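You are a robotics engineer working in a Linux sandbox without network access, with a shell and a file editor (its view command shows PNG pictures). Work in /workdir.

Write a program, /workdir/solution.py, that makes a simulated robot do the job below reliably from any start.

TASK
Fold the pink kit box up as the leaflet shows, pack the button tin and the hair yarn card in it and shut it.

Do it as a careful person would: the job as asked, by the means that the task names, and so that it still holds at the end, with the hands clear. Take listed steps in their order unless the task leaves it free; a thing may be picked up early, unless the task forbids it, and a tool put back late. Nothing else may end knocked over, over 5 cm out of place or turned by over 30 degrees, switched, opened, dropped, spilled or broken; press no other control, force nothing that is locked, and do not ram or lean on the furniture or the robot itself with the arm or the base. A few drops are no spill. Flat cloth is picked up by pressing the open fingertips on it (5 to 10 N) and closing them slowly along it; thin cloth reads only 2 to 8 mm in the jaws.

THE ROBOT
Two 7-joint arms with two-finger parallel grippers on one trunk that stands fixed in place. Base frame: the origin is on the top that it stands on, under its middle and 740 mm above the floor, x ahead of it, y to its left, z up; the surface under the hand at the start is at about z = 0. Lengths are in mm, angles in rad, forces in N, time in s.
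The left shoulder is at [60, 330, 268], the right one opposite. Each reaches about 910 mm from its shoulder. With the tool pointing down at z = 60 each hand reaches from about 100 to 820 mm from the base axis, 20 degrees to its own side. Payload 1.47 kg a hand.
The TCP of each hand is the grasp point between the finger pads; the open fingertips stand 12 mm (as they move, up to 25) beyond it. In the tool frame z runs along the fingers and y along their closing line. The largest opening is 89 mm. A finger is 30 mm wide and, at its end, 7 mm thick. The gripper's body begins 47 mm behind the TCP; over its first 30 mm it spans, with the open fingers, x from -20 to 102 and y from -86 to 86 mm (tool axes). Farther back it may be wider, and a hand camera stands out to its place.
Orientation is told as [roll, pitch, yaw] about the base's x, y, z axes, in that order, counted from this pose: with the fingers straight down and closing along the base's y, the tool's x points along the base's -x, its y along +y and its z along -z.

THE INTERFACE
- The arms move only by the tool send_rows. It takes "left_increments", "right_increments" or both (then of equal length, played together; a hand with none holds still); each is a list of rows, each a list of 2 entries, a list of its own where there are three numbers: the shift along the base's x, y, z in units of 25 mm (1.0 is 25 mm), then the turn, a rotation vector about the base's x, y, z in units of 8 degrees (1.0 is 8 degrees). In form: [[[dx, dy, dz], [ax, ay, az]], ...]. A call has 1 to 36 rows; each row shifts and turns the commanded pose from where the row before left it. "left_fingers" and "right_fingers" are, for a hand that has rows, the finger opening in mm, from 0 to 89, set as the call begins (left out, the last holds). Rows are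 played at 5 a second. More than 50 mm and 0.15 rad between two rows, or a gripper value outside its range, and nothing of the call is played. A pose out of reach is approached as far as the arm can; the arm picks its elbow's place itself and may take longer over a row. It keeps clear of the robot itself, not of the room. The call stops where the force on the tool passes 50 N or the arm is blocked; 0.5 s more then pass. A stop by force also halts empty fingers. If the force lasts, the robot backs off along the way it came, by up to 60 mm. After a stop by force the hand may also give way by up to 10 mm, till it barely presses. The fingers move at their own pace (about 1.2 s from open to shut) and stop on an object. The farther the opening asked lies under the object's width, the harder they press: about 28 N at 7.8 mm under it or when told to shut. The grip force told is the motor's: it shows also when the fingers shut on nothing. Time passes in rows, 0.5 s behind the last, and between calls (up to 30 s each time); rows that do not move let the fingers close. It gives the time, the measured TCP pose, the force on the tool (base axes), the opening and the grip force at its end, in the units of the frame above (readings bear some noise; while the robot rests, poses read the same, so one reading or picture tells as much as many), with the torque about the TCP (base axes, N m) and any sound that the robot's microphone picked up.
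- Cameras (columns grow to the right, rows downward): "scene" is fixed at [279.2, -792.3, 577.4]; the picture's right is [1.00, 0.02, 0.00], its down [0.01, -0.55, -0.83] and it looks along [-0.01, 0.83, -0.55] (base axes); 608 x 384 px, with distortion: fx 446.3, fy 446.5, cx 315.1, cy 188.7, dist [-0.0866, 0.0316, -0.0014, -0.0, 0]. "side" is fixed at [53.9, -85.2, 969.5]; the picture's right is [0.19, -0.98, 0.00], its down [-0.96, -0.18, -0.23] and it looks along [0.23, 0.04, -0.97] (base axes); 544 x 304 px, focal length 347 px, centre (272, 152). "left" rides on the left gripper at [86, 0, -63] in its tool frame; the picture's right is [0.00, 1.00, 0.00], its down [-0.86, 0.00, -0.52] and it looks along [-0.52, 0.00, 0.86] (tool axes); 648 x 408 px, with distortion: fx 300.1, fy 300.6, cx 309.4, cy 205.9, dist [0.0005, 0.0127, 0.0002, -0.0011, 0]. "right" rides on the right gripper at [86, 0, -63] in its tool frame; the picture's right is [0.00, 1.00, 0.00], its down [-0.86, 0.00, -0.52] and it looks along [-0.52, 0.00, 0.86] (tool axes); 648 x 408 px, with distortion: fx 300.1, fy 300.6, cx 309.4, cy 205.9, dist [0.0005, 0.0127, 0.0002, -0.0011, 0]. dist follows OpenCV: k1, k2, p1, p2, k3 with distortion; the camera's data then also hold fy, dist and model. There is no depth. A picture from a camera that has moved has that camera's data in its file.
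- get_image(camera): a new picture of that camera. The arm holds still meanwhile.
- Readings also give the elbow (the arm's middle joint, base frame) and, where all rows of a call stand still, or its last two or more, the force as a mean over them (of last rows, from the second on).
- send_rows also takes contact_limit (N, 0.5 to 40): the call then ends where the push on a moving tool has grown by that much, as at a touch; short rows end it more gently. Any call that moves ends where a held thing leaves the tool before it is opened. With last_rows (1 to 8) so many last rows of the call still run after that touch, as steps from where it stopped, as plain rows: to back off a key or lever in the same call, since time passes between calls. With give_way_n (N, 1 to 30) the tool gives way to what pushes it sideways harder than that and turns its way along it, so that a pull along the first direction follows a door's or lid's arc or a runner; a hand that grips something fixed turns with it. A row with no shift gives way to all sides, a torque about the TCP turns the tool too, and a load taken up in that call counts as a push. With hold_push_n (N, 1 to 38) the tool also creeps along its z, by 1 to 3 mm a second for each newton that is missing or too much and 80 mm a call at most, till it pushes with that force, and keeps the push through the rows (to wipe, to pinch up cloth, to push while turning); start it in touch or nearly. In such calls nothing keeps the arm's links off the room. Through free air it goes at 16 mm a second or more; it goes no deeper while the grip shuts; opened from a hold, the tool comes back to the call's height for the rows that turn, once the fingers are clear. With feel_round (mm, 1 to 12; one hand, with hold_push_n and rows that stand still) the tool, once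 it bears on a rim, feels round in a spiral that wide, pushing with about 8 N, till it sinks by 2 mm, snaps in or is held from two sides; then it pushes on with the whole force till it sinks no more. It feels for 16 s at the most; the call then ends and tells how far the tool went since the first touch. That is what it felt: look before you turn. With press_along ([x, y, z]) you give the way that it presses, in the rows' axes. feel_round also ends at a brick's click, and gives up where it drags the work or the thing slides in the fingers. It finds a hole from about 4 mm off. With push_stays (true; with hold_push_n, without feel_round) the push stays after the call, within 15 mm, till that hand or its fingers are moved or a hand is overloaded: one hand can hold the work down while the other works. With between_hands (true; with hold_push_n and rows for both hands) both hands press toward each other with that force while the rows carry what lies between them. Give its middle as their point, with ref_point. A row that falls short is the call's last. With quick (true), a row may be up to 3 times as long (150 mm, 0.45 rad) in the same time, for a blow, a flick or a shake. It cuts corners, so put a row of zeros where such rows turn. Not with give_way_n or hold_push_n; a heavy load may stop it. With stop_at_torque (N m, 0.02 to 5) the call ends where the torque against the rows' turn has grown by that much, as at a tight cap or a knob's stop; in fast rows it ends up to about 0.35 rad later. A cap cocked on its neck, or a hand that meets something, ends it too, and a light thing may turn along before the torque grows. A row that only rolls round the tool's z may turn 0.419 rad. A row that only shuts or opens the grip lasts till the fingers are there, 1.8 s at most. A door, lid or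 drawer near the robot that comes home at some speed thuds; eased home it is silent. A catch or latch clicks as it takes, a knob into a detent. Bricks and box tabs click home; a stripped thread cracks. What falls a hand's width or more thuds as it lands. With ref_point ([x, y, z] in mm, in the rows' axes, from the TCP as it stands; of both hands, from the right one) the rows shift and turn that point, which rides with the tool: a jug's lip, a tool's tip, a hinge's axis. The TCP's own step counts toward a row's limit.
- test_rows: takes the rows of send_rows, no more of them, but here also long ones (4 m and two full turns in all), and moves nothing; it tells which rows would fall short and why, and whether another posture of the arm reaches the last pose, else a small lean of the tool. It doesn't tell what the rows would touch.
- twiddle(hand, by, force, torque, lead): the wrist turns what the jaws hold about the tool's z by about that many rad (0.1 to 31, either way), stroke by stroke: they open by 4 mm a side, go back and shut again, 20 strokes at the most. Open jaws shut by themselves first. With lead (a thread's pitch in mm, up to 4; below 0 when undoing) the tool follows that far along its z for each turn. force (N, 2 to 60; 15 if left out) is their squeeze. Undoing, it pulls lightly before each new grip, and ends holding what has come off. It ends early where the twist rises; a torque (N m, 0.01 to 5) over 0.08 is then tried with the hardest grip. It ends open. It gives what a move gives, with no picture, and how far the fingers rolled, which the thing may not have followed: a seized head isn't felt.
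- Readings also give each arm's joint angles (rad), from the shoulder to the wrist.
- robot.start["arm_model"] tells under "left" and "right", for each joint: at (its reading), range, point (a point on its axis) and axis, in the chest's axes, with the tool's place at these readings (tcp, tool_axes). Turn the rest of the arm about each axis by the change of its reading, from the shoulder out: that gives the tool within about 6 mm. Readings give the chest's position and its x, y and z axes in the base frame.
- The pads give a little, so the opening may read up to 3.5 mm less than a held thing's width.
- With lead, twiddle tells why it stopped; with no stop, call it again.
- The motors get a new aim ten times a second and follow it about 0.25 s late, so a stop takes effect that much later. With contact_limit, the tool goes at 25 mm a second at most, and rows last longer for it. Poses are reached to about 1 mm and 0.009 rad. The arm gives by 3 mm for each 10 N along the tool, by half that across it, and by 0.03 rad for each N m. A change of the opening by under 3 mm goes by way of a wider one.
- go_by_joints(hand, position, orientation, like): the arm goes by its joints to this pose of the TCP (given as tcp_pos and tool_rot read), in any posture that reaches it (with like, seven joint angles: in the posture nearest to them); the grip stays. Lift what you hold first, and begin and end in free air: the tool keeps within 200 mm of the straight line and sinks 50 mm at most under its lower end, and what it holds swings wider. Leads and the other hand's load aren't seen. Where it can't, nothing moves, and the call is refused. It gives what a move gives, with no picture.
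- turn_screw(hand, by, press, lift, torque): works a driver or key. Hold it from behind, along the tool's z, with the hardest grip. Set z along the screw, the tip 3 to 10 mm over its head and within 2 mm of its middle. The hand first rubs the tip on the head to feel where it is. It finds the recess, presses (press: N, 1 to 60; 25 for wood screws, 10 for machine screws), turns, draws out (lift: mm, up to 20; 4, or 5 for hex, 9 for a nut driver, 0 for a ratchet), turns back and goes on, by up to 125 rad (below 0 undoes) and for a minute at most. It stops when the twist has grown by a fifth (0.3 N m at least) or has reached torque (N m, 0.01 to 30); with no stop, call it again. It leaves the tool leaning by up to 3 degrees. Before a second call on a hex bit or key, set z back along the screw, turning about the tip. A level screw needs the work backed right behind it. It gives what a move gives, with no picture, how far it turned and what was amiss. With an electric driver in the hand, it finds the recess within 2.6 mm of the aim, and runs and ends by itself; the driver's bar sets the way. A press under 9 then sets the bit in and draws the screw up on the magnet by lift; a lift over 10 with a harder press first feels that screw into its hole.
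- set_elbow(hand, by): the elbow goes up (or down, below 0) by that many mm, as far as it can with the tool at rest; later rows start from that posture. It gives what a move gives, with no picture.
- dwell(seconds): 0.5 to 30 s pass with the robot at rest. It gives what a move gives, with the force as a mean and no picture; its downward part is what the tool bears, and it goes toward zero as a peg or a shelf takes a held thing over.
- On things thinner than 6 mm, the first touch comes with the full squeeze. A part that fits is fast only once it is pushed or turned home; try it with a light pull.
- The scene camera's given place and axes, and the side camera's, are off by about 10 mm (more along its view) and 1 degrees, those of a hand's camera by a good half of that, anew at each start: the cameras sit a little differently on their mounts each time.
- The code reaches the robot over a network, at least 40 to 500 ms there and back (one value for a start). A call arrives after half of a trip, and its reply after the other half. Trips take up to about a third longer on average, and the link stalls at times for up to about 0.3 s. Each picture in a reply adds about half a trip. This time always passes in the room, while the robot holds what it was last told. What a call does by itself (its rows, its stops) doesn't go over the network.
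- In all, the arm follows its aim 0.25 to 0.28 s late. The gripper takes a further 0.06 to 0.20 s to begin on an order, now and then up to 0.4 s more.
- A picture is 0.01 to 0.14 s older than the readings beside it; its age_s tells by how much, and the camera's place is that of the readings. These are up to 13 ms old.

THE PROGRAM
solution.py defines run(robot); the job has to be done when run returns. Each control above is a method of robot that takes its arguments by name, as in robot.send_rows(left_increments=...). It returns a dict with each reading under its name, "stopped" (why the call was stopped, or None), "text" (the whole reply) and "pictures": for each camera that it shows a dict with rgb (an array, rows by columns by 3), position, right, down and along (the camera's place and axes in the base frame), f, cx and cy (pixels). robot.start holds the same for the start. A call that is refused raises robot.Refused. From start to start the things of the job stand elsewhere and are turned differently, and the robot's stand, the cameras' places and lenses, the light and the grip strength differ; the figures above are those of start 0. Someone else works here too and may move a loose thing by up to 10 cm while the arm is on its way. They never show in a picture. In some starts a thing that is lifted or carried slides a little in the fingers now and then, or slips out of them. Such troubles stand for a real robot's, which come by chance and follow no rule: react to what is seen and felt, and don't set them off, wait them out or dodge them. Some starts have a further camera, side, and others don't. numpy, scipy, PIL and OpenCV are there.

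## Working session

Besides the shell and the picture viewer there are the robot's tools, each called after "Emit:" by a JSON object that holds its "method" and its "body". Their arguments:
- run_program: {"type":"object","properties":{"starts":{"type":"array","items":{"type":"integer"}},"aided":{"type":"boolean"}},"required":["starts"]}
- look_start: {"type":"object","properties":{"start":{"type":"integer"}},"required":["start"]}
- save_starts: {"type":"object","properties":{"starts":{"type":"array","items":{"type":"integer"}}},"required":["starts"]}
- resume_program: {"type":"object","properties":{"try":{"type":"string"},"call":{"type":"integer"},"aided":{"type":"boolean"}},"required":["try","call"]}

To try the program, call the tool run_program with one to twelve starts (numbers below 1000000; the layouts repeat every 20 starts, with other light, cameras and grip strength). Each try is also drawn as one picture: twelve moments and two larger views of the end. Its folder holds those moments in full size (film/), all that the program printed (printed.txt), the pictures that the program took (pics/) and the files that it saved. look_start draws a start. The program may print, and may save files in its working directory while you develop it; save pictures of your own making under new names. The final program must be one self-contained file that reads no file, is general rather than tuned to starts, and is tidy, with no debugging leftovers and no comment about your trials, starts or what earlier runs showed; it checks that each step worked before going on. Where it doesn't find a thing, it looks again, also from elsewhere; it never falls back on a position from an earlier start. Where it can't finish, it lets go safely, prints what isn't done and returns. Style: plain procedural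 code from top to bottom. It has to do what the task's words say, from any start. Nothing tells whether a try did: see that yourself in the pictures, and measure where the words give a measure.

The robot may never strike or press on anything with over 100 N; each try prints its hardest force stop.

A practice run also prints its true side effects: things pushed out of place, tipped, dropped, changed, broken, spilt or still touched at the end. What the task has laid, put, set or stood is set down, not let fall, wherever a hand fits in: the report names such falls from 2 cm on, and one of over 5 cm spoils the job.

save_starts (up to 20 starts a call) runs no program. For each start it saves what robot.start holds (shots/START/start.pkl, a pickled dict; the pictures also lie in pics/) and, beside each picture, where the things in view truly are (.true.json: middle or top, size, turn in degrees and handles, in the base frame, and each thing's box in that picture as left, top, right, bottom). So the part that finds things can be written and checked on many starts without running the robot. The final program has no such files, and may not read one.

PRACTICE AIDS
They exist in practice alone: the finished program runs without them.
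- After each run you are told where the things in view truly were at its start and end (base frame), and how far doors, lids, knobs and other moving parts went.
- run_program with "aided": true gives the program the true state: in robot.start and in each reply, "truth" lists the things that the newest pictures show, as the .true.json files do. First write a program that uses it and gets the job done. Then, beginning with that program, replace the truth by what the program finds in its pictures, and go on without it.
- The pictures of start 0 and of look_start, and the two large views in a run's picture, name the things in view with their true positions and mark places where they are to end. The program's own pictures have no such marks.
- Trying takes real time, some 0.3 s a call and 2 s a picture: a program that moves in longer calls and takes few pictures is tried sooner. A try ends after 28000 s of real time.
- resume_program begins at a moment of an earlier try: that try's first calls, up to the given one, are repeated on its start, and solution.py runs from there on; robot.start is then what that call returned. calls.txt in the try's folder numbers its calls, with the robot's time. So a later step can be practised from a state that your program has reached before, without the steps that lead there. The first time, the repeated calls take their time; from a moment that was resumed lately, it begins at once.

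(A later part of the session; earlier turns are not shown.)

```bash
cd /workdir; sed -n 1,420p dev/job.py
```

```text
# ---------------------------------------------------------------- Holding the box and moving it

# Places of the box at which both arms can work on it in easy postures.
TRAY_PLACE, WING_PLACE, FLAP_PLACE, PACK_PLACE = vec(294, -100, 0), vec(268, 20, 0), vec(240, -5, 30), vec(300, -110, 20)


def bear_down(hand, newtons):
    """Presses down on what is just under the fingertips, and keeps pressing while the other hand works."""
    go(hand, shifted(measured(hand), -16 * UP), step=4, contact_limit=5, may_stop=True)
    nudge(hand, -UP * 0.25 * max(0.0, newtons - 4 - force(hand)[2]))
    press(hand, 0.8 * newtons)
    move(hand, S["aim"][hand], rest=3, hold_push_n=newtons, push_stays=True, press_along=[0, 0, -1])
    if force(hand)[2] < 0.5 * newtons:
        raise Setback("the box is not held down")
    S["holder"], S["held at"] = hand, tip(hand)


def hold(hand, point, facing, lean, newtons=30):
    """Pins the card to the table with shut fingers."""
    go_home(other(hand))
    pose = at((*point, 12), heading(facing, hand), lean)
    hover(hand, pose, 70)
    lower(hand, pose)
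    bear_down(hand, newtons)


def follow():
    """The box goes along with the holding finger where that gives way."""
    S["box"] = S["box"] + rz(S["box"][2]) @ ((tip(S["holder"]) - S["held at"]) * (1, 1, 0))


def attempt(action, *args):
    """Makes one attempt at an action, and takes the hands off the box whether it worked or not."""
    S["holder"] = "left"
    try:
        worked = action(*args) is not False
    except Setback as setback:
        print("Setback:", setback)
        worked = False
    for hand in (other(S["holder"]), S["holder"]):
        if 1 < width(hand) < 30:
            grip(hand, 45)
        rise(hand, 90)
        if "right" in (hand, S["holder"]):
            go_home(hand)
    return worked


def slide_box(target):
    """Slides the box over the table: by its front wall once that is locked, till then by its far side."""
    hand, point, facing, thickness = ("left", (0, 73.3, 20), (1, 0), 10) if S["locked"] else ("right", (76.6, 0, 16), (0, 1), 3)
    yaw = heading(facing, hand)
    go_home(other(hand))
    hover(hand, at(point, yaw), opening=45)
    confirm(hand)
    hover(hand, at(point, yaw), 58, 45)
    lower(hand, at(point, yaw, opening=45))
    grip(hand, 0)
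    if abs(width(hand) - thickness) > 2.5:
        raise Setback("the wall is not in the fingers")
    go(hand, [at(point, yaw, opening=thickness, box=box) for box in np.linspace(S["box"], target, 5)], step=15, swing=4)
    S["box"] = target.copy()
    grip(hand, 45)


def bring_box(target):
    keep_clear()
    for _ in range(5):
        if np.linalg.norm((S["box"] - target) * (1, 1, 3)) < 16:
            return
        attempt(slide_box, target)
        inspect()
    raise Stuck("the box does not slide into reach")


# ---------------------------------------------------------------- Sides, wings and flap

def lift_edge(hand, hinge, out, angle, push=13.0):
    """Lifts a flat panel by the friction of a fingertip pushed against its cut edge."""
    press(hand, 5)
    if tip(hand, HEEL)[2] > 2:
        raise Setback("the finger has come down on something")
    for _ in range(14):
        felt = force(hand)
        if felt @ out > push - 1.5:
            break
        sink = np.clip((3.5 - felt[2]) * 0.2 + max(tip(hand, HEEL)[2] - 0.1, 0), -0.5, 1.5)
        nudge(hand, -out * np.clip((push - felt @ out) * 0.45, 0.7, 2.5) - UP * sink)
    for _ in range(40):
        follow()
        arm = tip(hand, HEEL) - hinge
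        now = np.arctan2(arm[2], arm @ out)
        if np.degrees(now) > angle:
            return
        radial = out * np.cos(now) + UP * np.sin(now)
        ahead = UP * np.cos(now + 0.07) - out * np.sin(now + 0.07)
        if force(hand) @ radial < 0.2 * push:
            break
        nudge(hand, 6 * ahead - radial * np.clip((push - force(hand) @ radial) * 0.3, -2, 2))
    raise Setback("the edge has slipped off the finger")


def bend_over(name, hand, hinge, length, angle, holding):
    """Lifts a panel a little, gets behind it, bends it well past upright and lets it spring back."""
    hinge, out = vec(*hinge, CARD / 2), vec(*PANELS[name][2], 0)
    yaw = heading(out, hand)

    def pose(r, z, lean=0):
        return at(hinge + out * r + UP * (z - CARD / 2), yaw, out[:2] * lean, offset=HEEL)

    hold(other(hand), *holding)
    hover(hand, pose(length + 6, 0))
    confirm(hand)
    hover(hand, pose(length + 6, 0), 30)
    lower(hand, pose(length + 6, 3 if S["folds"].get(name, 0) < 14 else 7))
    if S["folds"].get(name, 0) < 14:
        lift_edge(hand, hinge, out, 48)
        go(hand, [pose(length + 5, 0.85 * length), pose(length + 5, 7)], step=12)
        follow()
    radius = length - 8
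    scoop = [pose(length * np.cos(a) + 1, 1.5 + length * np.sin(a) - lap) for a, lap in zip(np.radians([22, 35, 48, 62]), [12, 11, 10, 9])]
    go(hand, scoop + [pose(0, radius)], step=6, rest=1)
    for a in [115, 135, angle - 8, angle - 4, angle, angle]:
        follow()
        inward, z = polar((0, CARD / 2), radius, a, CARD / 2)
        go(hand, pose(-inward, z, 10), step=6, rest=2)
    S["folds"][name] = 88
    go(hand, [pose(-0.5 * radius, radius + 4, 10), pose(12, length + 18)], step=12)


def fold_upright(name, place, hand, hinge, length, angle, least, holding):
    """Folds a panel till it stays upright by itself, bending it further over each time that it falls short."""
    for _ in range(5):
        bring_box(S["box"] if place is None else place)
        attempt(bend_over, name, hand, hinge, length, angle, holding)
        inspect(name, over=(0, max(hinge[1], -200)))
        if S["folds"][name] >= least:
            return
        if S["folds"][name] > 70:
            angle = min(angle + least + 2 - S["folds"][name], 169)
    raise Stuck(f"the {name} does not stay up")


def fold_sides():
    fold_upright("far side", None, "right", (76.6, 0), 47.4, 158, 87, ((-55, 0), (0, 1), (0, 3)))
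    fold_upright("near side", TRAY_PLACE, "left", (-76.6, 0), 47.4, 158, 87, ((40, 0), (1, 0), (8, -25)))


def fold_wings_and_flap():
    fold_upright("far wing", WING_PLACE, "right", (71.9, -208), 38.4, 151, 84, ((-38, -208), (-1, 0), (-8, 25)))
    fold_upright("near wing", WING_PLACE, "left", (-71.9, -208), 38.4, 151, 84, ((38, -208), (1, 0), (8, -25)))
    fold_upright("flap", FLAP_PLACE, "right", (0, -266.7), 37.8, 163, 84, ((0, -165), (-1, 0), (15, 18)))


# ---------------------------------------------------------------- Ears

EARS = {"far front ear": (1, 1), "near front ear": (-1, 1), "far back ear": (1, -1), "near back ear": (-1, -1)}


def bend_ear(hand, name, angle):
    """Sweeps an ear inwards from outside the box and bends it well past square."""
    sx, sy = EARS[name]
    yaw, a = heading((-1, 0), hand), np.radians(angle)

    def pose(inward, outward, z=14, lean=0):
        return at((sx * (76.6 - inward), sy * (73.3 + outward), z), yaw, (lean, 0))

    sweep = {"near front ear": [(-52, 24, 20, 12), (-36, 26, 20), (10, 34, 20), (35, 22, 16)],
             "near back ear": [(-60, 24, 20, 20), (0, 34, 20, 20), (35, 22, 16, 10)]}.get(name, [(-50, 24, 20), (10, 34, 20), (35, 22, 16)])
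    hover(hand, pose(*sweep[0]), 60)
    lower(hand, pose(*sweep[0]))
    for goal in sweep[1:] + [(46, -10), (44, -34), (36 * np.sin(a) + 19, 36 * np.cos(a) - 6)]:
        follow()
        go(hand, pose(*goal), step=5, rest=2, contact_limit=10)
    go(hand, [pose(52, -44), pose(52, -44, 75)], step=15)
    S["folds"][name] = 86


def square_side(hand, sx):
    """Pushes a side back upright; bending the ears over presses it outwards."""
    yaw = heading((-1, 0), hand)

    def pose(x, z=30):
        return at((sx * (x + 15), -20, z), yaw)

    hover(hand, pose(100), 60)
    lower(hand, pose(100))
    follow()
    go(hand, pose(76), step=6, rest=2)
    go(hand, [pose(95), pose(95, 75)], step=15)


def bend_front_ears(names):
    hold("right", (0, -56), (-1, 0), (15, -20))
    hover("left", at((0, 130, 0), heading((-1, 0), "left")))
    confirm("left")
    for name in names:
        bend_ear("left", name, 159)


def bend_back_ears(names):
    hold("left", (0, 135), (-1, 0), (0, 10))
    hover("right", at((60, -100, 0), heading((-1, 0), "right")))
    confirm("right")
    for name, sx in (("far back ear", 1), ("near back ear", -1)):
        if name in names:
            bend_ear("right", name, 159)
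        square_side("right", sx)


def open_ears():
    """Measures the sides and the ears, and tells which ears are not folded in yet."""
    inspect("far side", "near side", over=(10, 0))
    angles = {name: ear_angle(S["view"], name) for name in EARS}
    S["folds"].update({name: angle or 0 for name, angle in angles.items()})
    return [name for name in EARS if S["folds"][name] < 70]


def fold_ears():
    names = list(EARS)
    for _ in range(4):
        bring_box(TRAY_PLACE)
        if any("front" in name for name in names):
            attempt(bend_front_ears, [name for name in names if "front" in name])
            inspect("far side", "near side", over=(10, 0))
        attempt(bend_back_ears, names)
        names = open_ears()
        if not names and min(S["folds"]["far side"], S["folds"]["near side"]) > 87:
            return
    raise Stuck("the ears do not stay folded in")


# ---------------------------------------------------------------- Front wall and inner wall

def raise_front_wall():
    """Lifts the front wall together with the inner wall, and bends it upright against the ears."""
    yaw = heading((0, 1), "left")

    def pose(y, z):
        return at((0, y, z), yaw, offset=HEEL)

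    hover("left", pose(181, 0))
    confirm("left")
    hover("left", pose(181, 0), 30)
    lower("left", pose(181, 3))
    lift_edge("left", vec(0, 127, CARD / 2), vec(0, 1, 0), 56, 14)
    go("left", [pose(180, 44), pose(180, 3)], step=12)
    follow()
    for a, radius, lap in zip(np.radians([9, 18, 28, 40, 52, 65, 90, 105]), [95, 93, 92, 91, 90, 90, 90, 90], [12, 12, 12, 13, 16, 20, 27, 27]):
        go("left", pose(76.7 + radius * np.cos(a), 1.5 + radius * np.sin(a) - lap), step=6, rest=1)
    go("left", pose(125, 75), step=15)


def roll_inner_wall():
    """One finger backs the front wall while the other rolls the inner wall over the ears and down inside."""
    yaw = heading((1, 0), "left")

    def pose(y, z, lean, opening):
        return at((36, y, z), yaw, (18, lean), opening, (0, -opening / 2))

    go("left", [at((20, 190, 80), heading((0, 1), "left")), pose(190, 60, 33, 50)], opening=50)
    follow()
    go("left", [pose(180, 38, 33, 50), pose(80, 38, 33, 50), pose(80, 23, 33, 50)], step=6, rest=1)
    for opening, z, lean in ((45, 19, 30), (39, 17, 24), (33, 17, 19), (27, 17, 14), (21, 17, 9), (16, 16, 4), (12, 15, 0)):
        for _ in range(2):
            if go("left", pose(79.5, z, lean, opening), opening=opening, step=6, rest=1, may_stop=True):
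                break
    rise("right", 75)
    S["holder"] = "left"
    grip("left", 0)
    grip("left", 7)
    if not 6 < width("left") < 13:
        raise Setback("the inner wall is not pinched against the front wall")


def press_tabs():
    """Presses on the rolled wall till its two tabs click into their slots."""
    S["box"] = S["box"] + rz(S["box"][2]) @ (0, tip("left")[1] - 73.3, 0)
    yaw = heading((0, 1), "right")
    way = [((-90, -30, 100), heading((-1, 0), "right")), ((-90, -30, 100), yaw), ((-60, 71, 75), yaw), ((-45, 71, 62), yaw), ((-45, 71, 58), yaw)]
    go("right", [at(point, facing, (-18, 0)) for point, facing in way], step=20)
    clicks = 0
    for _ in range(16):
        nudge("right", -2.5 * UP)
        clicks += S["last"]["text"].count("click")
        if clicks >= 2 or force("right")[2] > 36:
            break
    nudge("right", 25 * UP)
    grip("left", 50)
    return clicks


def make_front_wall():
    hold("right", (0, -15), (-1, 0), (12, -12))
    if S["folds"].get("front wall", 0) < 25:
        raise_front_wall()
    roll_inner_wall()
    return press_tabs() >= 2


def lock_front_wall():
    for _ in range(4):
        bring_box(TRAY_PLACE)
        clicked = attempt(make_front_wall)
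        if clicked:
            S["folds"].update({"front wall": 90, "wall top": 82, "inner wall": 97})
            inspect("front wall", over=(0, 0))
        else:
            inspect("front wall", "wall top", "inner wall", over=(0, 0))
        S["locked"] = clicked and S["folds"]["front wall"] > 84
        if S["locked"]:
            return
    raise Stuck("the inner wall does not lock")


# ---------------------------------------------------------------- Back wall and lid

BACK_HINGE, LID_HINGE = (-76.7, 1.5), (-76.7, 48.5)


def hold_front(point, lean, newtons):
    """Holds the box down by the top of its front wall; the point is where the finger's inner corner goes."""
    yaw = heading((0, 1), "left")
    go_home("right")
    hover("left", at(point, yaw, lean, offset=HEEL), 130)
    confirm("left")
    hover("left", at(point, yaw, lean, offset=HEEL), 85)
    lower("left", at(point, yaw, lean, offset=HEEL))
    bear_down("left", newtons)


def behind_lid(y, z, lean=-30):
    return at((-15, y, z), heading((0, 1), "right"), (5, lean), offset=TOE)


def bend_back_wall():
    """Lifts the lid by its flap, gets behind it and bends the back wall upright; it springs back half open."""
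    yaw, flap = heading((1, 0), "right"), S["folds"]["flap"]

    def pose(angle, opening):
        return at((-15, *polar(polar(BACK_HINGE, 190.5, angle), 16, angle + flap)), yaw, (-5, angle + flap - 90), opening)

    hold_front((33, 66, 62), (30, 10), 22)
    hover("right", pose(0, 40), opening=40)
    confirm("right")
    hover("right", pose(0, 40), 48, 40)
    lower("right", pose(0, 40))
    grip("right", 0)
    if not 1 < width("right") < 6:
        raise Setback("the flap is not in the fingers")
    go("right", [pose(angle, 3) for angle in [*range(6, 55, 6), *range(48, 23, -6)]], step=15, swing=4)
    grip("right", 40)
    S["folds"]["back wall"] = 20
    rise("right", 150)
    go_home("right", behind_lid(0, 0)[3])
    follow()
    go("right", [behind_lid(-275, 150, -10), behind_lid(-275, 20), behind_lid(-250, 20)], opening=0, step=20)
    arc = ((14, 172), (24, 168), (35, 164), (50, 160), (65, 160), (80, 162), (88, 164), (96, 166))
    go("right", [behind_lid(*polar(BACK_HINGE, radius, angle, 1.5)) for angle, radius in arc], step=12, rest=2)
    go("right", [behind_lid(*polar(BACK_HINGE, 160, angle, 8)) for angle in (80, 65, 50, 35, 25)] + [behind_lid(-265, 70)], step=10)
    S["folds"]["back wall"] = 37


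def raise_back_wall():
    for _ in range(3):
        bring_box(FLAP_PLACE)
        attempt(bend_back_wall)
        inspect("back wall")
        if S["folds"]["back wall"] > 28:
            return
    raise Stuck("the back wall does not come up")


def push_lid_down():
    """Swings the lid over; its flap slides down the leaning finger on the front wall and into the box."""
    def on_lid(wall, lid, behind=1.5):
        lean = np.interp(wall + lid, (108, 169, 178), (-30, -14, 0))
        return behind_lid(*polar(polar(BACK_HINGE, 47, wall), 113, wall + lid, behind), lean)

    hold_front((25, 67, 62), (15, 22), 15)
    go_home("right", behind_lid(0, 0)[3])
    wall, lid = S["folds"]["back wall"], S["folds"].get("lid", 0)
    start = on_lid(wall, lid, 30)
    go("right", [behind_lid(-270, 200, -20), behind_lid(-270, start[2] - 20), start], opening=0, step=20)
    go("right", [on_lid(angle, lid) for angle in np.linspace(wall, 90, 5)], step=12, rest=2)
    for angle in (8, 20, 32, 39, 43, 47, 52, 58, 64, 68, 71, 74, 77, 79, 83, 86, 88, 90, 91, 92):
        if angle == 83:
            go("left", [shifted(measured("left"), (0, 3, 6)), shifted(measured("left"), (20, 70, 50))], step=10)
        elif angle < 83:
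            follow()
        if angle > lid:
            go("right", on_lid(90, angle), step=8, rest=2)
        if np.linalg.norm(force("right")) > 9:
            raise Setback("the lid does not go down")
    nudge("right", 12 * UP, step=RELEASE)
    S["folds"].update({"back wall": 89, "lid": 91, "flap": 89})


def shut_lid():
    bring_box(PACK_PLACE)
    attempt(push_lid_down)
    inspect("lid", over=(150, 0))
    if S["folds"].get("lid", 0) < 86:
        raise Stuck("the lid is not shut")


# ---------------------------------------------------------------- The tin and the yarn card

BREADTH = {TIN: 49, YARN: 40}
RADIUS = {TIN: 25, YARN: 47}
IN_BOX = {YARN: ((22, -2), (0, 1)), TIN: ((-33, -2), (-1, 0))}  # where each lies, and on which side the camera is then


def hand_for(place):
    return "left" if np.linalg.norm(place[:2] - SHOULDER["left"]) < 630 else "right"


def take(hand, name):
```

```bash
cd /workdir; sed -n 420,560p dev/job.py
```

```text
def take(hand, name):
    """Picks a thing up across its breadth; gives the height of the fingertips over its underside."""
    place, opening, way = S["things"][name], BREADTH[name] + 26, np.sign(MID_YAW[hand])
    go_home(other(hand))
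    for height in (120, 70):
        yaw = way * max((way * place[2] + 22) % 180 - 22, -18)
        hover(hand, at((*place[:2], 0), yaw, box=ORIGIN), height, opening)
        seen = spot(name, picture(hand), place)
        if seen is None or np.linalg.norm(seen[:2] - place[:2]) > 25:
            raise Setback(f"the {name} is not where it was seen")
        place = S["things"][name] = seen
    floor = CARD * in_tray(place)
    hover(hand, at((*place[:2], 0), yaw, box=ORIGIN), 55 if floor else 35, opening)
    lower(hand, at((*place[:2], 5 + floor), yaw, opening=BREADTH[name], box=ORIGIN))
    grip(hand, 0)
    if width(hand) < 12:
        raise Setback(f"the {name} is not in the fingers")
    return tip(hand)[2] - floor


def set_down(name, point, facing, clearance):
    """Carries a thing just over what is in the way and lowers it till it stands on the table or the box's floor."""
    hand = hand_for(S["things"][name])
    over_foot = take(hand, name)
    lifted, held = measured(hand), width(hand)
    yaw = lifted[3] if facing is None else heading(facing, hand) + S["box"][2]
    above = at((*point, over_foot + clearance), yaw, opening=held, box=ORIGIN)
    lifted[2] = above[2]
    go(hand, [lifted, above], step=20, swing=6, rest=1)
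    if width(hand) < 12:
        raise Setback(f"the {name} has slipped out")
    S["things"][name] = vec(*point, yaw)
    go(hand, shifted(above, -UP * (clearance + 12)), step=4, contact_limit=4, may_stop=True)
    grip(hand, held + 14)


def in_tray(place):
    return S["locked"] and (abs(to_box((*place[:2], 0))) < 75).all()


def room_for(name, views):
    """For each cell of the table: how much room a thing has there beside the folding, and beside other things."""
    needed = np.zeros(TABLE.shape[:2], np.uint8)
    for box in [*np.linspace(S["box"], TRAY_PLACE, 6), WING_PLACE, FLAP_PLACE, PACK_PLACE]:
        rim = to_base([(x, y, 0) for x, y in ((128, 180), (128, -270), (60, -310), (-128, -310), (-128, 180))], box)
        cv2.fillPoly(needed, [np.round((rim[:, 1::-1] - TABLE[0, 0, ::-1]) / CELL).astype(np.int32)], 1)
    bare = (np.max([plan(view, view["wood"], 0) for view in views], 0) > 0.5).astype(np.uint8)
    bare = cv2.morphologyEx(bare, cv2.MORPH_CLOSE, np.ones((2, 2)))
    return [cv2.distanceTransform(free, cv2.DIST_L2, 5) * CELL - RADIUS[name] for free in (1 - needed, bare)]


def put_aside(name):
    """Sets a thing down where the folding cannot reach it, if it lies in the way."""
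    for _ in range(4):
        place = find(name)
        distance = np.linalg.norm(TABLE - place[:2], axis=2)
        if room_for(name, [picture("left")])[0].flat[distance.argmin()] > 35:
            return
        from_work, from_things = room_for(name, [look_down(430, 60, 230), look_down(470, -120, 230)])
        stretch = np.linalg.norm(TABLE - SHOULDER[hand_for(place)], axis=2) - 680
        merit = np.minimum(from_work - 45, 0) + np.minimum(from_things - 35, 0) - np.maximum(stretch, 0) - distance / 50
        attempt(set_down, name, TABLE[np.unravel_index(merit.argmax(), merit.shape)], None, 26)
    raise Stuck(f"there is no room to put the {name} aside")


def clear_table():
    for name in (YARN, TIN):
        put_aside(name)
    inspect()


def keep_clear():
    """Puts a thing aside again if the last look at the box shows that it has been moved."""
    for name, place in list(S["things"].items()):
        seen = spot(name, S["view"], place)
        if seen is not None and not in_tray(seen) and np.linalg.norm(seen[:2] - place[:2]) > 20:
            S["things"][name] = seen
            put_aside(name)
            inspect()


def is_packed(name, place):
    """Whether a thing lies on the box's floor, clear of where the lid's wings and flap come down."""
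    ends = [place[:2] + rz(place[2])[:2, :2] @ (x, y) for x in (-42, 42) for y in (-20, 20)] if name == YARN else [place[:2]]
    reach = abs(to_box([(*end, 0) for end in ends])[:, :2] - (0, -3)) + 25 * (name == TIN)
    return (reach < (68, 65)).all()


def pack(name):
    point, facing = IN_BOX[name]
    for _ in range(5):
        bring_box(PACK_PLACE)
        if is_packed(name, find(name)):
            return
        attempt(set_down, name, to_base((*point, 0))[:2], facing, 58)
        inspect()
    raise Stuck(f"the {name} is not in the box")


def pack_both():
    for name in (YARN, TIN):
        pack(name)


# ---------------------------------------------------------------- The job

STEPS = (
    ("find the blank", calibrate),
    ("clear the table", clear_table),
    ("fold the sides", fold_sides),
    ("fold the ears", fold_ears),
    ("lock the front wall", lock_front_wall),
    ("fold the wings and the flap", fold_wings_and_flap),
    ("raise the back wall", raise_back_wall),
    ("pack the tin and the yarn card", pack_both),
    ("shut the lid", shut_lid),
)


def begin(robot):
    S.update(robot=robot, last=robot.start, box=vec(0, 0, 0), folds={}, things={}, holder="left", locked=False)
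    S["mount"] = {hand: np.zeros(6) for hand in HANDS}
    S["aim"] = {hand: measured(hand) for hand in HANDS}


def run(robot):
    begin(robot)
    for k, (_, step) in enumerate(STEPS):
        try:
            step()
        except (Setback, Stuck, robot.Refused) as trouble:
            print(f"Stopped: {trouble}. Not done: {', '.join(words for words, _ in STEPS[k:])}.")
            break
    else:
        print("The box is folded, packed and shut.")
    for hand in HANDS:
        go_home(hand)
```

```bash
cd /workdir; cat dev/see.py dev/look.py
```

```text
# ---------------------------------------------------------------- Seeing the box

def mirrored(points):
    return [(-x, y) for x, y in points[::-1]]


def both(points):
    return points + mirrored(points)


# The blank lying flat: for each panel its parent, a point of its crease, the way out from the crease, its outline.
PANELS = {
    "base": (None, (0, 0), (0, 1), both([(76.6, -76.7), (76.6, 76.7)])),
    "front wall": ("base", (0, 76.7), (0, 1), both([(78, 76.7), (78, 123.6)])),
    "wall top": ("front wall", (0, 123.6), (0, 1), both([(74.5, 123.6), (74.5, 130.5)])),
    "inner wall": ("wall top", (0, 130.5), (0, 1), both([(74.3, 130.5), (71, 174.5), (61, 174.5), (58, 177), (27.5, 177), (25, 174.5)])),
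    "back wall": ("base", (0, -76.7), (0, -1), both([(76.5, -123.7), (76.5, -76.7)])),
    "lid": ("back wall", (0, -123.7), (0, -1), both([(71.9, -266.7), (71.9, -123.7)])),
    "flap": ("lid", (0, -266.7), (0, -1), both([(55, -304.5), (66, -266.7)])),
}
for end, sign, flip in (("far", 1, list), ("near", -1, mirrored)):
    PANELS[end + " side"] = ("base", (76.6 * sign, 0), (sign, 0), flip([(76.6, -73.3), (124, -73.3), (124, 73.3), (76.6, 73.3)]))
    PANELS[end + " front ear"] = (end + " side", (0, 73.3), (0, 1), flip([(81, 73.3), (122.2, 73.3), (122.2, 113), (112.6, 132), (81, 132)]))
    PANELS[end + " back ear"] = (end + " side", (0, -73.3), (0, -1), flip([(79.5, -127.2), (112.5, -127.2), (121.7, -108), (121.7, -73.3), (79.5, -73.3)]))
    PANELS[end + " wing"] = ("lid", (71.9 * sign, 0), (sign, 0), flip([(71.9, -259), (110.5, -244), (110.5, -172), (103.5, -158), (96.5, -146.5), (85.5, -135.5), (78.5, -131.5), (71.9, -130)]))
CARD = 3.0


def placed(box, folds):
    """Rotation and shift that take each panel from the flat blank to its place in the base frame."""
    frames = {None: (rz(box[2]), vec(box[0], box[1], 0))}
    for name, (parent, crease, out, _) in PANELS.items():
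        R, t = frames[parent]
        if folds.get(name):
            bend, crease = turn(np.cross((*out, 0), UP) * folds[name]), vec(*crease, CARD / 2)
            R, t = R @ bend, t + R @ (crease - bend @ crease)
        frames[name] = R, t
    return frames


def eye(view, mounts=None):
    """Place and axes of a view's camera, with the error of its mount taken out."""
    mount = (mounts or S["mount"])[view["hand"]]
    R = np.array([view["right"], view["down"], view["along"]], float)
    return view["position"] + mount[:3] @ R, turn(mount[3:]) @ R


def project(view, points, mounts=None):
    place, R = eye(view, mounts)
    p = (points - place) @ R.T
    x, y = (np.clip(p[..., k] / np.maximum(p[..., 2], 5), -2, 2) for k in (0, 1))
    k1, k2, p1, p2, k3 = view.get("dist", np.zeros(5))
    r = np.minimum(x * x + y * y, 2.2)
    gain = 1 + r * (k1 + r * (k2 + r * k3))
    u = x * gain + 2 * p1 * x * y + p2 * (r + 2 * x * x)
    v = y * gain + 2 * p2 * x * y + p1 * (r + 2 * y * y)
    return np.stack([view["f"] * u + view["cx"], view.get("fy", view["f"]) * v + view["cy"]], -1)


def sample(image, pixels):
    """Values of an image at pixels, and 0 outside it."""
    flat = pixels.reshape(-1, 2)
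    return map_coordinates(image, [flat[:, 1], flat[:, 0]], order=1, cval=0).reshape(pixels.shape[:-1])


def tinted(view):
    """Adds maps of how pink, how orange and how grey each pixel is, and of bare table, judged against the wood."""
    smooth = cv2.GaussianBlur(view["rgb"].astype(np.float32), (0, 0), 0.8)
    logs = np.log(smooth + 3)
    tint = logs[..., [0, 2]] - logs[..., 1:2]
    wood = vec(0.22, -0.36)
    for _ in range(4):
        alike = (abs(tint - wood) < (0.1, 0.14)).all(-1)
        wood = np.median(tint[alike], 0) if alike.sum() > 500 else wood
    red, blue = np.moveaxis(tint - wood, -1, 0)
    rosy, blue = 2.74 * red + 1.52 * blue, blue / 0.35
    free = smooth.max(-1) > 0.36 * np.percentile(smooth.max(-1), 70)  # the black fingers fill the picture's lower part
    free[:int(view["cy"]) + 15] = True
    view["pink"] = (np.clip(np.minimum(rosy, blue), 0, 1) * free).astype(np.float32)
    view["wood"] = ((abs(blue) < 0.38) & (rosy < 0.8) & (rosy > -0.4) & free).astype(np.float32)
    view["orange"] = ((blue < -0.9) & (red > 0.25)).astype(np.float32)
    view["grey"] = ((blue > 0.4) & (rosy < 0.45) & free).astype(np.float32)
    return view


def faces(view, box, folds):
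    """For each panel: its name, the corners of its face towards the camera on the flat blank, and its frame."""
    frames, camera = placed(box, folds), eye(view)[0]
    for name, (_, _, _, corners) in PANELS.items():
        R, t = frames[name]
        yield name, np.array([(*c, CARD * ((camera - t) @ R[:, 2] > CARD / 2)) for c in corners]), R, t


def cover(view, box, folds):
    """The pixels of a view that the card would cover."""
    mask = np.zeros(view["pink"].shape, np.uint8)
    for _, corners, R, t in faces(view, box, folds):
        ring = np.linspace(corners, np.roll(corners, -1, 0), 5, axis=1).reshape(-1, 3)
        cv2.fillPoly(mask, [np.round(project(view, ring @ R.T + t)).astype(np.int32)], 1)
    return mask.astype(np.float32)


def outline(view, box, folds):
    """Points along the card's silhouette: their panels, their places on the flat blank, pixels and outward normals."""
    names, points, spots = [], [], []
    for name, corners, R, t in faces(view, box, folds):
        for a, b in zip(corners, np.roll(corners, -1, 0)):
            length = np.linalg.norm(b - a)
            along = (b - a) / length
            row = a + along * np.arange(4 + (length - 8) % 4 / 2, length - 3.9, 4)[:, None]
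            names += [name] * len(row)
            points.append(row)
            spots.append((row[:, None] + np.array([ORIGIN, along, (along[1], -along[0], 0)])) @ R.T + t)
    pixels, ahead, outside = np.moveaxis(project(view, np.concatenate(spots)), 1, 0)
    normals = (ahead - pixels)[:, ::-1] * (1, -1)
    normals *= np.sign(((outside - pixels) * normals).sum(1))[:, None] / (np.linalg.norm(normals, axis=1)[:, None] + 1e-9)
    mask = cover(view, box, folds)
    keep = (sample(mask, pixels - 3 * normals) > 0.9) & (sample(np.ones_like(mask), pixels + 8 * normals) > 0)
    for away in (2.5, 5, 8, 12):
        keep &= sample(mask, pixels + away * normals) < 0.1
    return np.array(names)[keep], np.concatenate(points)[keep], pixels[keep], normals[keep]


def match(view, box, folds, span):
    """Looks across the silhouette, within a span of pixels, for where pink gives way to the table."""
    names, points, pixels, normals = outline(view, box, folds)
    steps = np.arange(-span - 8, span + 8.1, 0.5)
    across = pixels[:, None] + normals[:, None] * steps[:, None]
    pink, wood = sample(view["pink"], across), sample(view["wood"], across)
    k = np.arange(16, len(steps) - 16)
    crossing = (pink[:, k] >= 0.5) & (pink[:, k + 1] < 0.5) & (pink[:, k - 5] > 0.7) & (wood[:, k + 8] + wood[:, k + 14] > 0.9)
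    best = k[np.where(crossing, abs(steps[k]), 1e3).argmin(1)]
    rows, found = np.arange(len(best)), crossing.any(1)
    before, after = pink[rows, best], pink[rows, best + 1]
    edge = pixels + normals * (steps[best] + 0.5 * (before - 0.5) / np.maximum(before - after, 1e-3))[:, None]
    middle = len(steps) // 2
    wrong = ~found & ((wood[:, middle - 8] > 0.5) | (pink[:, middle + 10] > 0.7))
    return names[found], points[found], edge[found], normals[found], wrong.sum()


def fit(views, box, folds, loose=(), calibrate=False, spans=(20, 10, 5, 3, 3)):
    """Fits the box's place, the loose creases and, to calibrate, the camera mounts to the silhouettes."""
    hands = sorted({v["hand"] for v in views}) if calibrate else []
    x = np.concatenate([box, [0], [folds.get(n, 0) for n in loose], *[S["mount"][h] for h in hands]])
    spread = np.concatenate([[200, 200, 60, 0.5], [30] * len(loose), *[[6, 6, 6, 0.7, 0.7, 0.7]] * len(hands)])
    prior = x * (np.arange(len(x)) < 4 + len(loose))

    def unpack(x):
        mounts = {**S["mount"], **dict(zip(hands, x[4 + len(loose):].reshape(-1, 6)))}
        return x[:3], {**folds, **dict(zip(loose, x[4:]))}, mounts

    def misfit(x):
        box, folds, mounts = unpack(x)
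        frames, gaps = placed(box, folds), []
        for view, (names, points, edge, normals, _) in zip(views, matches):
            R, t = (np.array([frames[n][k] for n in names]).reshape(-1, *shape) for k, shape in enumerate(((3, 3), (3,))))
            gaps.append(((edge - project(view, np.einsum("nij,nj->ni", R, points) + t, mounts)) * normals).sum(1) - x[3])
        return np.concatenate(gaps)

    for span in spans:
        box, bent, S["mount"] = unpack(x)
        matches = [match(view, box, bent, span) for view in views]
        gaps = misfit(x)
        J = np.array([(gaps - misfit(x + 0.01 * e)) / 0.01 for e in np.eye(len(x))]).T
        step = np.zeros(len(x))
        for _ in range(6):
            weight = 1 / (1 + ((gaps - J @ step) / (0.25 * span)) ** 2) ** 2
            normal = (J.T * weight) @ J + np.diag(spread ** -2.0)
            step = np.linalg.solve(normal, (J.T * weight) @ gaps + (prior - x) / spread ** 2)
        x = x + step
    box, bent, S["mount"] = unpack(x)
    good = (abs(misfit(x)) < 1.8).sum()
    doubt = np.sqrt(np.diag(np.linalg.inv(normal)))
    return {"box": box, "folds": bent, "agree": good / max(1, len(gaps) + sum(m[4] for m in matches)), "points": good,
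            "doubt": max(doubt[0], doubt[1], 2 * doubt[2]), "fold doubt": dict(zip(loose, doubt[4:])), "bias": x[3], "rms": np.median(abs(misfit(x))) if good else 9}


def search(views, around, distance, angle):
    """The place of the box, near a given one, at which the card best covers the pink of the views."""
    cell, level = 6, 20
    low = vec(around[0] - distance - 420, around[1] - distance - 420, 0)
    side = 2 * (distance + 420) // cell + 1
    room = np.moveaxis(np.mgrid[:side, :side, :11], 0, -1) * (cell, cell, level) + low
    votes = sum(sample(cv2.GaussianBlur(v["pink"] - v["wood"], (0, 0), 3), project(v, room)) for v in views)
    frames, inside, plan = placed(ORIGIN, S["folds"]), [], np.zeros((81, 81), np.uint8)
    for name, (_, _, _, corners) in PANELS.items():
        R, t = frames[name]
        corners = np.array([(*c, CARD) for c in corners]) @ R.T + t
        inside += [corners.mean(0) + k * (corners - corners.mean(0)) for k in (0.4, 0.8)]
        cv2.fillPoly(plan, [np.round(corners[:, 1::-1] / 10 + 40).astype(np.int32)], 1)
    gap = cv2.distanceTransform(1 - plan, cv2.DIST_L2, 3)
    outside = np.argwhere(((gap > 2) & (gap < 3.5))[..., None]) * 10 - (400, 400, 0)
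    shifts = np.mgrid[-distance:distance + 1:2 * cell, -distance:distance + 1:2 * cell, :1].reshape(3, -1).T + (*around[:2], 0)
    best = []
    for yaw in around[2] + np.arange(-angle, angle + 1, 5):
        score = 0
        for sign, points in ((1, np.concatenate(inside)), (-1, outside)):
            index = np.round((shifts[:, None] + points @ rz(yaw).T - low) / (cell, cell, level)).astype(int)
            score = score + sign * votes[index[..., 0], index[..., 1], index[..., 2].clip(0, 10)].mean(1)
        best.append((score.max(), *shifts[score.argmax(), :2], yaw))
    return vec(*max(best)[1:])


def rough_folds(views, box, folds, loose):
    """For each loose crease, the angle at which the card best covers the pink of the views."""
    def score(trial):
        return sum((cover(v, box, trial) * (v["pink"] - v["wood"])).sum() for v in views)

    for name in loose:
        trials = [{**folds, name: angle} for angle in range(0, 101, 10)]
        best = max(trials, key=score)
        if score(best) > score(folds) + 150:
            folds = best
    return folds


def ear_angle(view, name):
    """The angle at which the cut top edge of an ear shows, as a line that is not pink."""
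    sx, sy = np.sign(PANELS[name][3][0])
    strips = np.array([[(sx * 122, sy * y, CARD / 2 + aside) for y in range(84, 109)] for aside in (-4.5, 0, 4.5)])
    angles, scores = np.arange(-30, 131), []
    for angle in angles:
        R, t = placed(S["box"], {**S["folds"], name: angle})[name]
        one, edge, another = sample(np.maximum(view["pink"], view["wood"]), project(view, strips @ R.T + t)).mean(1)
        scores.append(min(one, another) - edge)
    return float(angles[np.argmax(scores)]) if max(scores) > 0.2 else None


# ---------------------------------------------------------------- Seeing the tin and the yarn card

TIN, YARN = "button tin", "hair yarn card"
# How each looks: its tint, the height of what is seen, the ranges of its length and breadth, how well it fills them.
LOOKS = {TIN: ("grey", 19, (40, 60), (38, 56), 0.72), YARN: ("orange", 11, (50, 90), (16, 62), 0.75)}
CELL = 2
TABLE = np.moveaxis(np.mgrid[130:701:CELL, -440:321:CELL], 0, -1).astype(float)


def plan(view, image, height):
    """A map of a view, laid out on a level plane over the table."""
    return sample(image, project(view, np.dstack([TABLE, np.full(TABLE.shape[:2], height)])))


def spot(name, view, near):
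    """The place (x, y, yaw of the long side) of the tin or the yarn card in a view, or None."""
    tint, height, lengths, breadths, least_fill = LOOKS[name]
    mask = cv2.morphologyEx((plan(view, view[tint], height) > 0.5).astype(np.uint8), cv2.MORPH_OPEN, np.ones((5, 5)))
    count, labels = cv2.connectedComponents(mask)
    places = []
    for k in range(1, count):
        points = TABLE[labels == k]
        middle, (length, breadth), yaw = cv2.minAreaRect(points.astype(np.float32))
        if length < breadth:
            length, breadth, yaw = breadth, length, yaw + 90
        sized = lengths[0] < length < lengths[1] and breadths[0] < breadth < breadths[1]
        if sized and len(points) * CELL ** 2 > least_fill * length * breadth:
            places.append(vec(*middle, yaw * (name == YARN)))
    return min(places, key=lambda place: np.linalg.norm(place[:2] - near[:2]), default=None)


# ---------------------------------------------------------------- Looking

def picture(hand):
    return tinted({**S["robot"].get_image(camera=hand)["pictures"][hand], "hand": hand})


def look_down(x, y, height=190, hand="left"):
    """A picture with a point of the table near its middle: from straight above, or aslant where it lies far out."""
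    pose = at((0, y, height), 0, (np.interp(x, (330, 430), (31, 0)), 0), box=ORIGIN)
    camera, along = pose[:3] + axes(pose) @ (86, 0, -63), axes(pose) @ (-0.38, 0, 0.92)
    pose[0] = max(250, pose[0] + x - camera[0] + along[0] * camera[2] / along[2])
    arm = (pose[:3] - axes(pose) @ (0, 0, 150))[:2] - SHOULDER[hand]
    pose[:2] -= arm * max(0, 1 - 610 / np.linalg.norm(arm))
    hover(hand, pose, height)
    return picture(hand)


def sure(seen):
    return seen["agree"] > 0.75 and seen["doubt"] < 1.0 and seen["points"] > 40


def calibrate():
    """Finds the blank, and from views of it all round how each hand's camera really sits on its mount."""
    for half_turn in (0, 180, 0):
        go_home("right")
        views = [look_down(240, 20, 230), look_down(240, -150, 230)]
        box = search(views, vec(270, -70, half_turn), 204, 90)
        middle = np.clip(to_base((0, -50, 0), box), (270, -130, 120), (330, 0, 120))
        for hand, way in (("left", 1), ("right", -1)):
            if hand == "right":
                views.append(look_down(240, -90, 230, hand))
            for yaw in way * np.arange(0, 271, 90):
                go(hand, at(middle + rz(yaw) @ (-50, 0, 0), yaw, box=ORIGIN), rest=2)
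                views.append(picture(hand))
            go_home(hand)
        S["mount"] = {hand: np.zeros(6) for hand in HANDS}
        seen = fit(views, box, {}, calibrate=True, spans=(24, 16, 10, 5, 3, 3))
        if sure(seen) and all(fit([view], seen["box"], {}, spans=(3,))["agree"] > 0.6 for view in views):
            S["box"] = seen["box"]
            return
    raise Stuck("the blank is not found")


def inspect(*loose, over=(0, -30)):
    """Looks down on the box and measures its place and the given creases; looks from elsewhere if it has to."""
    go_home("right")
    views = []
    for shift, height in (((0, 0), 190), ((40, -70), 250), ((40, 90), 250), ((90, 0), 250)):
        views.append(look_down(*(to_base((*over, 0))[:2] + shift), height))
        box = S["box"]
        for _ in range(2):
            seen = fit(views[-1:], box, rough_folds(views[-1:], box, S["folds"], loose), loose)
            if sure(seen):
                S.update(box=seen["box"], folds=seen["folds"], view=views[-1])
                return
            box = search(views[-2:], S["box"], 132, 45)
    raise Stuck("the box is not seen as it should be")


def confirm(hand):
    """Checks from close by, with the hand that is about to touch it, that the box is still in its place."""
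    seen = fit([picture(hand)], S["box"], S["folds"], spans=(12, 6, 3, 3))
    if not sure(seen) or np.linalg.norm(seen["box"] - S["box"]) > 12:
        raise Setback("the box is not where it was seen")
    S["box"] = seen["box"]


def find(name):
    """Looks for the tin or the yarn card, first where it was last seen."""
    go_home("right")
    last = S["things"].get(name)
    for x, y in ([] if last is None else [last[:2]]) + [(480, 40), (480, -150), (480, 170), (330, -100), (330, 100), (400, -280)]:
        place = spot(name, look_down(x, y, 230), vec(x, y))
        if place is not None:
            S["things"][name] = place
            return place
    raise Stuck(f"the {name} is not found")
```

```bash
cd /workdir; cat dev/dbg.py; cat last.sh; cat ed.py; cat /tmp/x.py; nproc; free -g
```

```text
# ======================================================== development only
import builtins, pickle, json, time, traceback
_log = open("log.txt", "w")
KNOWN = ("time", "chest", "joint angles", "elbow", "_tcp_pos", "_tool_rot", "_wrist_force", "_moment", "_grip_width", "_finger_force", "allow a turn", "mean force", "truth", "still pressing", "stopped", "picture")
D = {"calls": 0, "T": {}, "angles": {}, "pics": 0, "seen": set()}
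NAMES = {"left side": "far side", "right side": "near side", "lid flap": "flap", "left lid wing": "far wing", "right lid wing": "near wing",
         "left front ear": "far front ear", "right front ear": "near front ear", "left back ear": "far back ear", "right back ear": "near back ear"}


def log(*a):
    builtins.print(*a, file=_log, flush=True)


def print(*a):
    builtins.print(*a); log("PRINT", *a)


def fm(v):
    return " ".join(f"{x:.1f}" for x in v)


def short(n):
    return "".join(w[0] for w in n.split()) if " " in n else n


def true_state(T):
    """Box place and folds from the truth."""
    folds = {NAMES.get(n[13:], n[13:]): t["now"] for n, t in T.items() if "now" in t and n.startswith("pink")}
    b = T.get("pink kit box")
    if not b:
        return None, folds
    box = vec(*b["centre"][:2], b["yaw"] % 360 - 180)
    MID = {"far side": (100.4, 0), "near side": (-100.4, 0), "back wall": (0, -100.4), "lid": (0, -195.3), "flap": (0, -285.6), "front wall": (0, 100.4)}
    A, B = [(0, 0)], [b["centre"][:2]]
    fr = placed(ORIGIN, {**D["angles"], **folds})
    for n, t in T.items():
        k = NAMES.get(n[13:], n[13:])
        if k in MID and n.startswith("pink"):
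            A.append((fr[k][0] @ (*MID[k], 1.5) + fr[k][1])[:2]); B.append(t["centre"][:2])
    if len(A) > 2:
        A, B = np.array(A, float), np.array(B, float)
        a, c = A - A.mean(0), B - B.mean(0)
        yaw = np.degrees(np.arctan2((a[:, 0] * c[:, 1] - a[:, 1] * c[:, 0]).sum(), (a * c).sum()))
        yaw = np.clip(yaw, box[2] - 0.5, box[2] + 0.5)
        box = vec(*(B.mean(0) - rz(yaw)[:2, :2] @ A.mean(0)), yaw)
    return box, folds


class Counted:
    def __init__(self, robot):
        self.robot, self.start, self.Refused = robot, robot.start, robot.Refused

    def __getattr__(self, name):
        def call(**k):
            D["calls"] += 1
            r = getattr(self.robot, name)(**k)
            if "truth" in r:
                T = D["T"] = {t["name"]: t for t in r["truth"]}
                D["box"], f = true_state(T)
                D["new"] = {**D.get("new", {}), **{n: a for n, a in f.items() if abs(a - D["angles"].get(n, 0)) > 0.7}}
                D["angles"].update({n: a for n, a in f.items() if n in D["new"]})
                D["exact"] = {**D.get("exact", {}), **f}
            if name == "get_image":
                v = {a: (b.tolist() if hasattr(b, "tolist") else b) for a, b in r["pictures"][k["camera"]].items() if a != "rgb"}
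                v.update(hand=k["camera"], stack=[f.name for f in traceback.extract_stack()[-7:-1] if not f.name.startswith("_")], mount={h: m.tolist() for h, m in S["mount"].items()}, sbox=S["box"].tolist(), sfolds=S["folds"],
                         tbox=None if D.get("box") is None else D["box"].tolist(), tfolds=D.get("exact", {}), things={n: [*D["T"][n]["centre"], D["T"][n]["yaw"]] for n in (TIN, YARN) if n in D["T"]})
                cv2.imwrite(f"v{D['calls']:04d}.png", r["pictures"][k["camera"]]["rgb"][:, :, ::-1]); json.dump(v, open(f"v{D['calls']:04d}.json", "w"))
            else:
                S["last"] = r
                say([h for h in HANDS if h + "_increments" in k or k.get("hand") == h], name)
            return r
        return call


def changes():
    out = " ".join(f"{short(n)}={a}" for n, a in D.get("new", {}).items()); D["new"] = {}
    return out


def say(hands, name):
    r = S["last"]
    st = [f.name for f in traceback.extract_stack() if not f.name.startswith(("_", "<")) and f.name not in ("call", "say", "move", "go", "run", "attempt")]
    out = f"[{D['calls']}] {'/'.join(st[-2:])}"
    for h in hands:
        out += f" | {h[0]} {fm(tip(h))} F {fm(force(h))}" + (f" w{width(h)} g{r[h + '_finger_force']}" if width(h) > 0.5 else "")
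        q = r[h + "_joint angles"]
        if st[-1] in ("go_home", "hover"):
            out += f" j {fm(q[:3])}"
        if np.hypot(q[1], q[5]) < 0.45 or q[3] > 2.9 or r[h + "_elbow"][2] < 430:
            out += f" POSTURE {fm(q)} z{r[h + '_elbow'][2]:.0f}"
    extra = [l for l in r["text"].splitlines() if not any(k in l.split(":")[0] for k in KNOWN)]
    extra = [e for e in extra if e not in D.setdefault("seen", set())]
    D["seen"] |= {e for e in extra if "so far" in e}
    log(out, "STOP " + r["stopped"][:90] if r["stopped"] else "", [e[:160] for e in extra] or "", changes())


def spheres(pose, w):
    t = tip_length(w)
    L = []
    for s in (-1, 1):
        for x in (-7, 7):
            L += [(x, s * (w / 2 + 1), t - 8, 8), (x, s * (w / 2 + 3), t - 22, 9), (x, s * (w / 2 + 12), -20, 10)]
        L += [(0, s * (w * 0.35 + 28), -38, 13), (0, s * (w * 0.2 + 36), -52, 14), (0, s * 28, -68, 22), (0, s * 16, -95, 30), (-40, s * 8, -95, 22), (-40, s * 8, -115, 22)]
    L += [(0, 0, -68, 22), (0, 0, -125, 40), (0, 0, -160, 42), (0, 0, -200, 45), (0, 0, -245, 50), (88, 0, -68, 21), (65, 0, -92, 10), (45, 0, -112, 10)]
    L = np.array(L, float)
    return pose[:3] + L[:, :3] @ axes(pose).T, L[:, 3], L[:, :3]



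def watch(hand, poses, opening):
    worst = {}
    o = HANDS[hand == "left"]
    b, rb, pb = spheres(measured(o), width(o))
    lf = D.setdefault("leaflets", {})
    lf.update({n: t["centre"][:2] for n, t in D["T"].items() if n == "kit box leaflet"})
    for i, pose in enumerate(poses):
        def note(k, d, part):
            j = np.unravel_index(d.argmin(), d.shape)
            if d[j] < worst.get(k, (6,))[0]:
                worst[k] = (round(d[j]), f"{i}/{len(poses)}", [np.round(p[q]).astype(int).tolist() for p, q in zip(part, j)])
        c, r, p = spheres(pose, max(width(hand), opening or 0))
        note("hands", np.linalg.norm(c[:, None] - b[None], axis=2) - r[:, None] - rb[None], (p, pb))
        note("mast", np.hypot(c[:, 0], c[:, 1]) - r - np.where(c[:, 2] - r < 125, 68, 30), (p,))
        note("bases", np.hypot(c[:, 0] - 60, abs(c[:, 1]) - 330) - r - 62 + 1e3 * (c[:, 2] > 380), (p,))
        note("table", c[:, 2] - r - 15 + 1e3 * (p[:, 2] > -30), (p,))
        for name, at_ in lf.items():
            q = (c - vec(*at_, 0)) @ rz(-9)
            d = (-97 - q[:, 0]) * 0.89 + q[:, 2] * 0.455 - r
            note("leaflet", np.maximum(np.maximum(d, abs(q[:, 1]) - 210 - r), q[:, 2] - 265 - r), (p,))
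    if worst:
        log("  NEAR", hand, worst)


_move0 = move


def move(hand, path, **k):
    P = [S["aim"][hand]] + (path if isinstance(path, list) else [path])
    watch(hand, [q for a, b in zip(P, P[1:]) for q in np.linspace(a, b, 2 + int(np.linalg.norm(b - a) / 12))], k.get("opening"))
    return _move0(hand, path, **k)


_fit0 = fit


def fit(views, box, folds, loose=(), **k):
    r = _fit0(views, box, folds, loose, **k)
    if len(views) > 1 or k.get("spans") != (3,):
        t = D.get("box")
        err = "" if t is None else "err " + fm([*((r["box"] - t) * (1, 1, 0) @ rz(t[2]))[:2], r["box"][2] - t[2]])
        log(f"  FIT [{D['calls']}] {traceback.extract_stack()[-2].name} {views[0]['hand'][0]} {fm(r['box'])} {err} ag {r['agree']:.2f} n{r['points']} d{r['doubt']:.2f}",
            *[f"{short(n)} {r['folds'][n]:.1f}({D.get('exact', {}).get(n)})+-{r['fold doubt'][n]:.1f}" for n in loose], "|", changes())
    return r


_spot0 = spot


def spot(name, view, near):
    r = _spot0(name, view, near)
    t = D["T"].get(name)
    log(f"  SPOT [{D['calls']}] {name}", None if r is None else fm(r), t and (t["centre"], t["yaw"], t["tilt"]))
    return r


_ear0 = ear_angle


def ear_angle(view, name):
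    r = _ear0(view, name)
    log(f"  FIT ear {name} {r} ({D.get('exact', {}).get(name)})")
    return r


_begin0 = begin
RESUME = None
STOP_AFTER = 99


def begin(robot):
    _begin0(Counted(robot))
    if RESUME:
        k, calls, state, dd = pickle.loads(RESUME)
        S.update(state); D.update(dd); D["calls"] = calls; D["skip"] = k
        S.setdefault("locked", k > 4)
        if k > 1:
            inspect()


def _staged(k, step):
    def _run():
        if k < D.get("skip", 0) or k > STOP_AFTER:
            return
        log(f"STAGE {k} {step.__name__} at call {D['calls']} t={S['last']['time']} real {time.time() - D.setdefault('t0', time.time()):.0f} clock {time.strftime('%H:%M:%S')}")
        open(f"stage{k}.pkl", "wb").write(pickle.dumps((k, D["calls"], {n: S[n] for n in ("box", "folds", "things", "mount", "locked")}, {n: D[n] for n in ("angles", "exact", "leaflets") if n in D})))
        try:
            step()
        except (Setback, Stuck):
            raise
        except Exception:
            log(traceback.format_exc()); raise
    return _run


STEPS = tuple((w, _staged(k, s)) for k, (w, s) in enumerate(STEPS))
#!/bin/bash
# last.sh [runprefix] : summary lines of logs
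p=${1:-$(ls /workdir/runs | tail -1 | cut -c1-3)}
for d in /workdir/runs/$p*; do echo "== $(basename $d)"; grep -E "${PAT:-STAGE|FIT|SPOT|PRINT|STOP|NEAR|POSTURE|heard|Error}" $d/log.txt | cut -c1-${W:-190}; done
def sub(p, *pairs):
    p='/workdir/dev/'+p+'.py'
    s=open(p).read()
    for a,b in pairs:
        assert s.count(a)==1,(p,a,s.count(a))
        s=s.replace(a,b)
    open(p,'w').write(s)
def fun(p, name, new):
    """replace a top-level function"""
    import re
    p='/workdir/dev/'+p+'.py'
    s=open(p).read()
    m=re.search(r'^def '+name+r'\(.*?(?=^\S|\Z)', s[s.index('def '+name+'('):].replace('def '+name+'(','def '+name+'(',1), re.S|re.M) if False else None
    i=s.index('\ndef '+name+'(')+1
    m=re.search(r'\n\n\n(?=\S)',s[i:])
    j=i+m.start() if m else len(s.rstrip('\n'))
    s=s[:i]+new.strip('\n')+s[j:]
    open(p,'w').write(s)
def truth():
    S["last"] = S["robot"].dwell(seconds=0.5)
    for c in ("side",): S["robot"].robot.get_image(camera="left")
    S["box"] = D["box"].copy(); S["folds"].update(D["exact"])
    log("TRUTH", fm(S["box"]), " ".join(f"{n}={D['exact'].get(n)}" for n in ("far side","near side","far wing","near wing","flap","back wall","lid")))
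def confirm(hand): truth()
def run(robot):
    global RELEASE
    begin(robot); S["locked"] = True
    truth()
    for RELEASE in (25, 1):
        attempt(push_lid_down); look_down(300,-110,230); truth()
        if D["exact"]["lid"] > 85: break
    for _ in range(2):
        S["last"] = S["robot"].dwell(seconds=10); truth()
2
               total        used        free      shared  buff/cache   available
Mem:               3           0           3           0           0           3
Swap:              0           0           0
```

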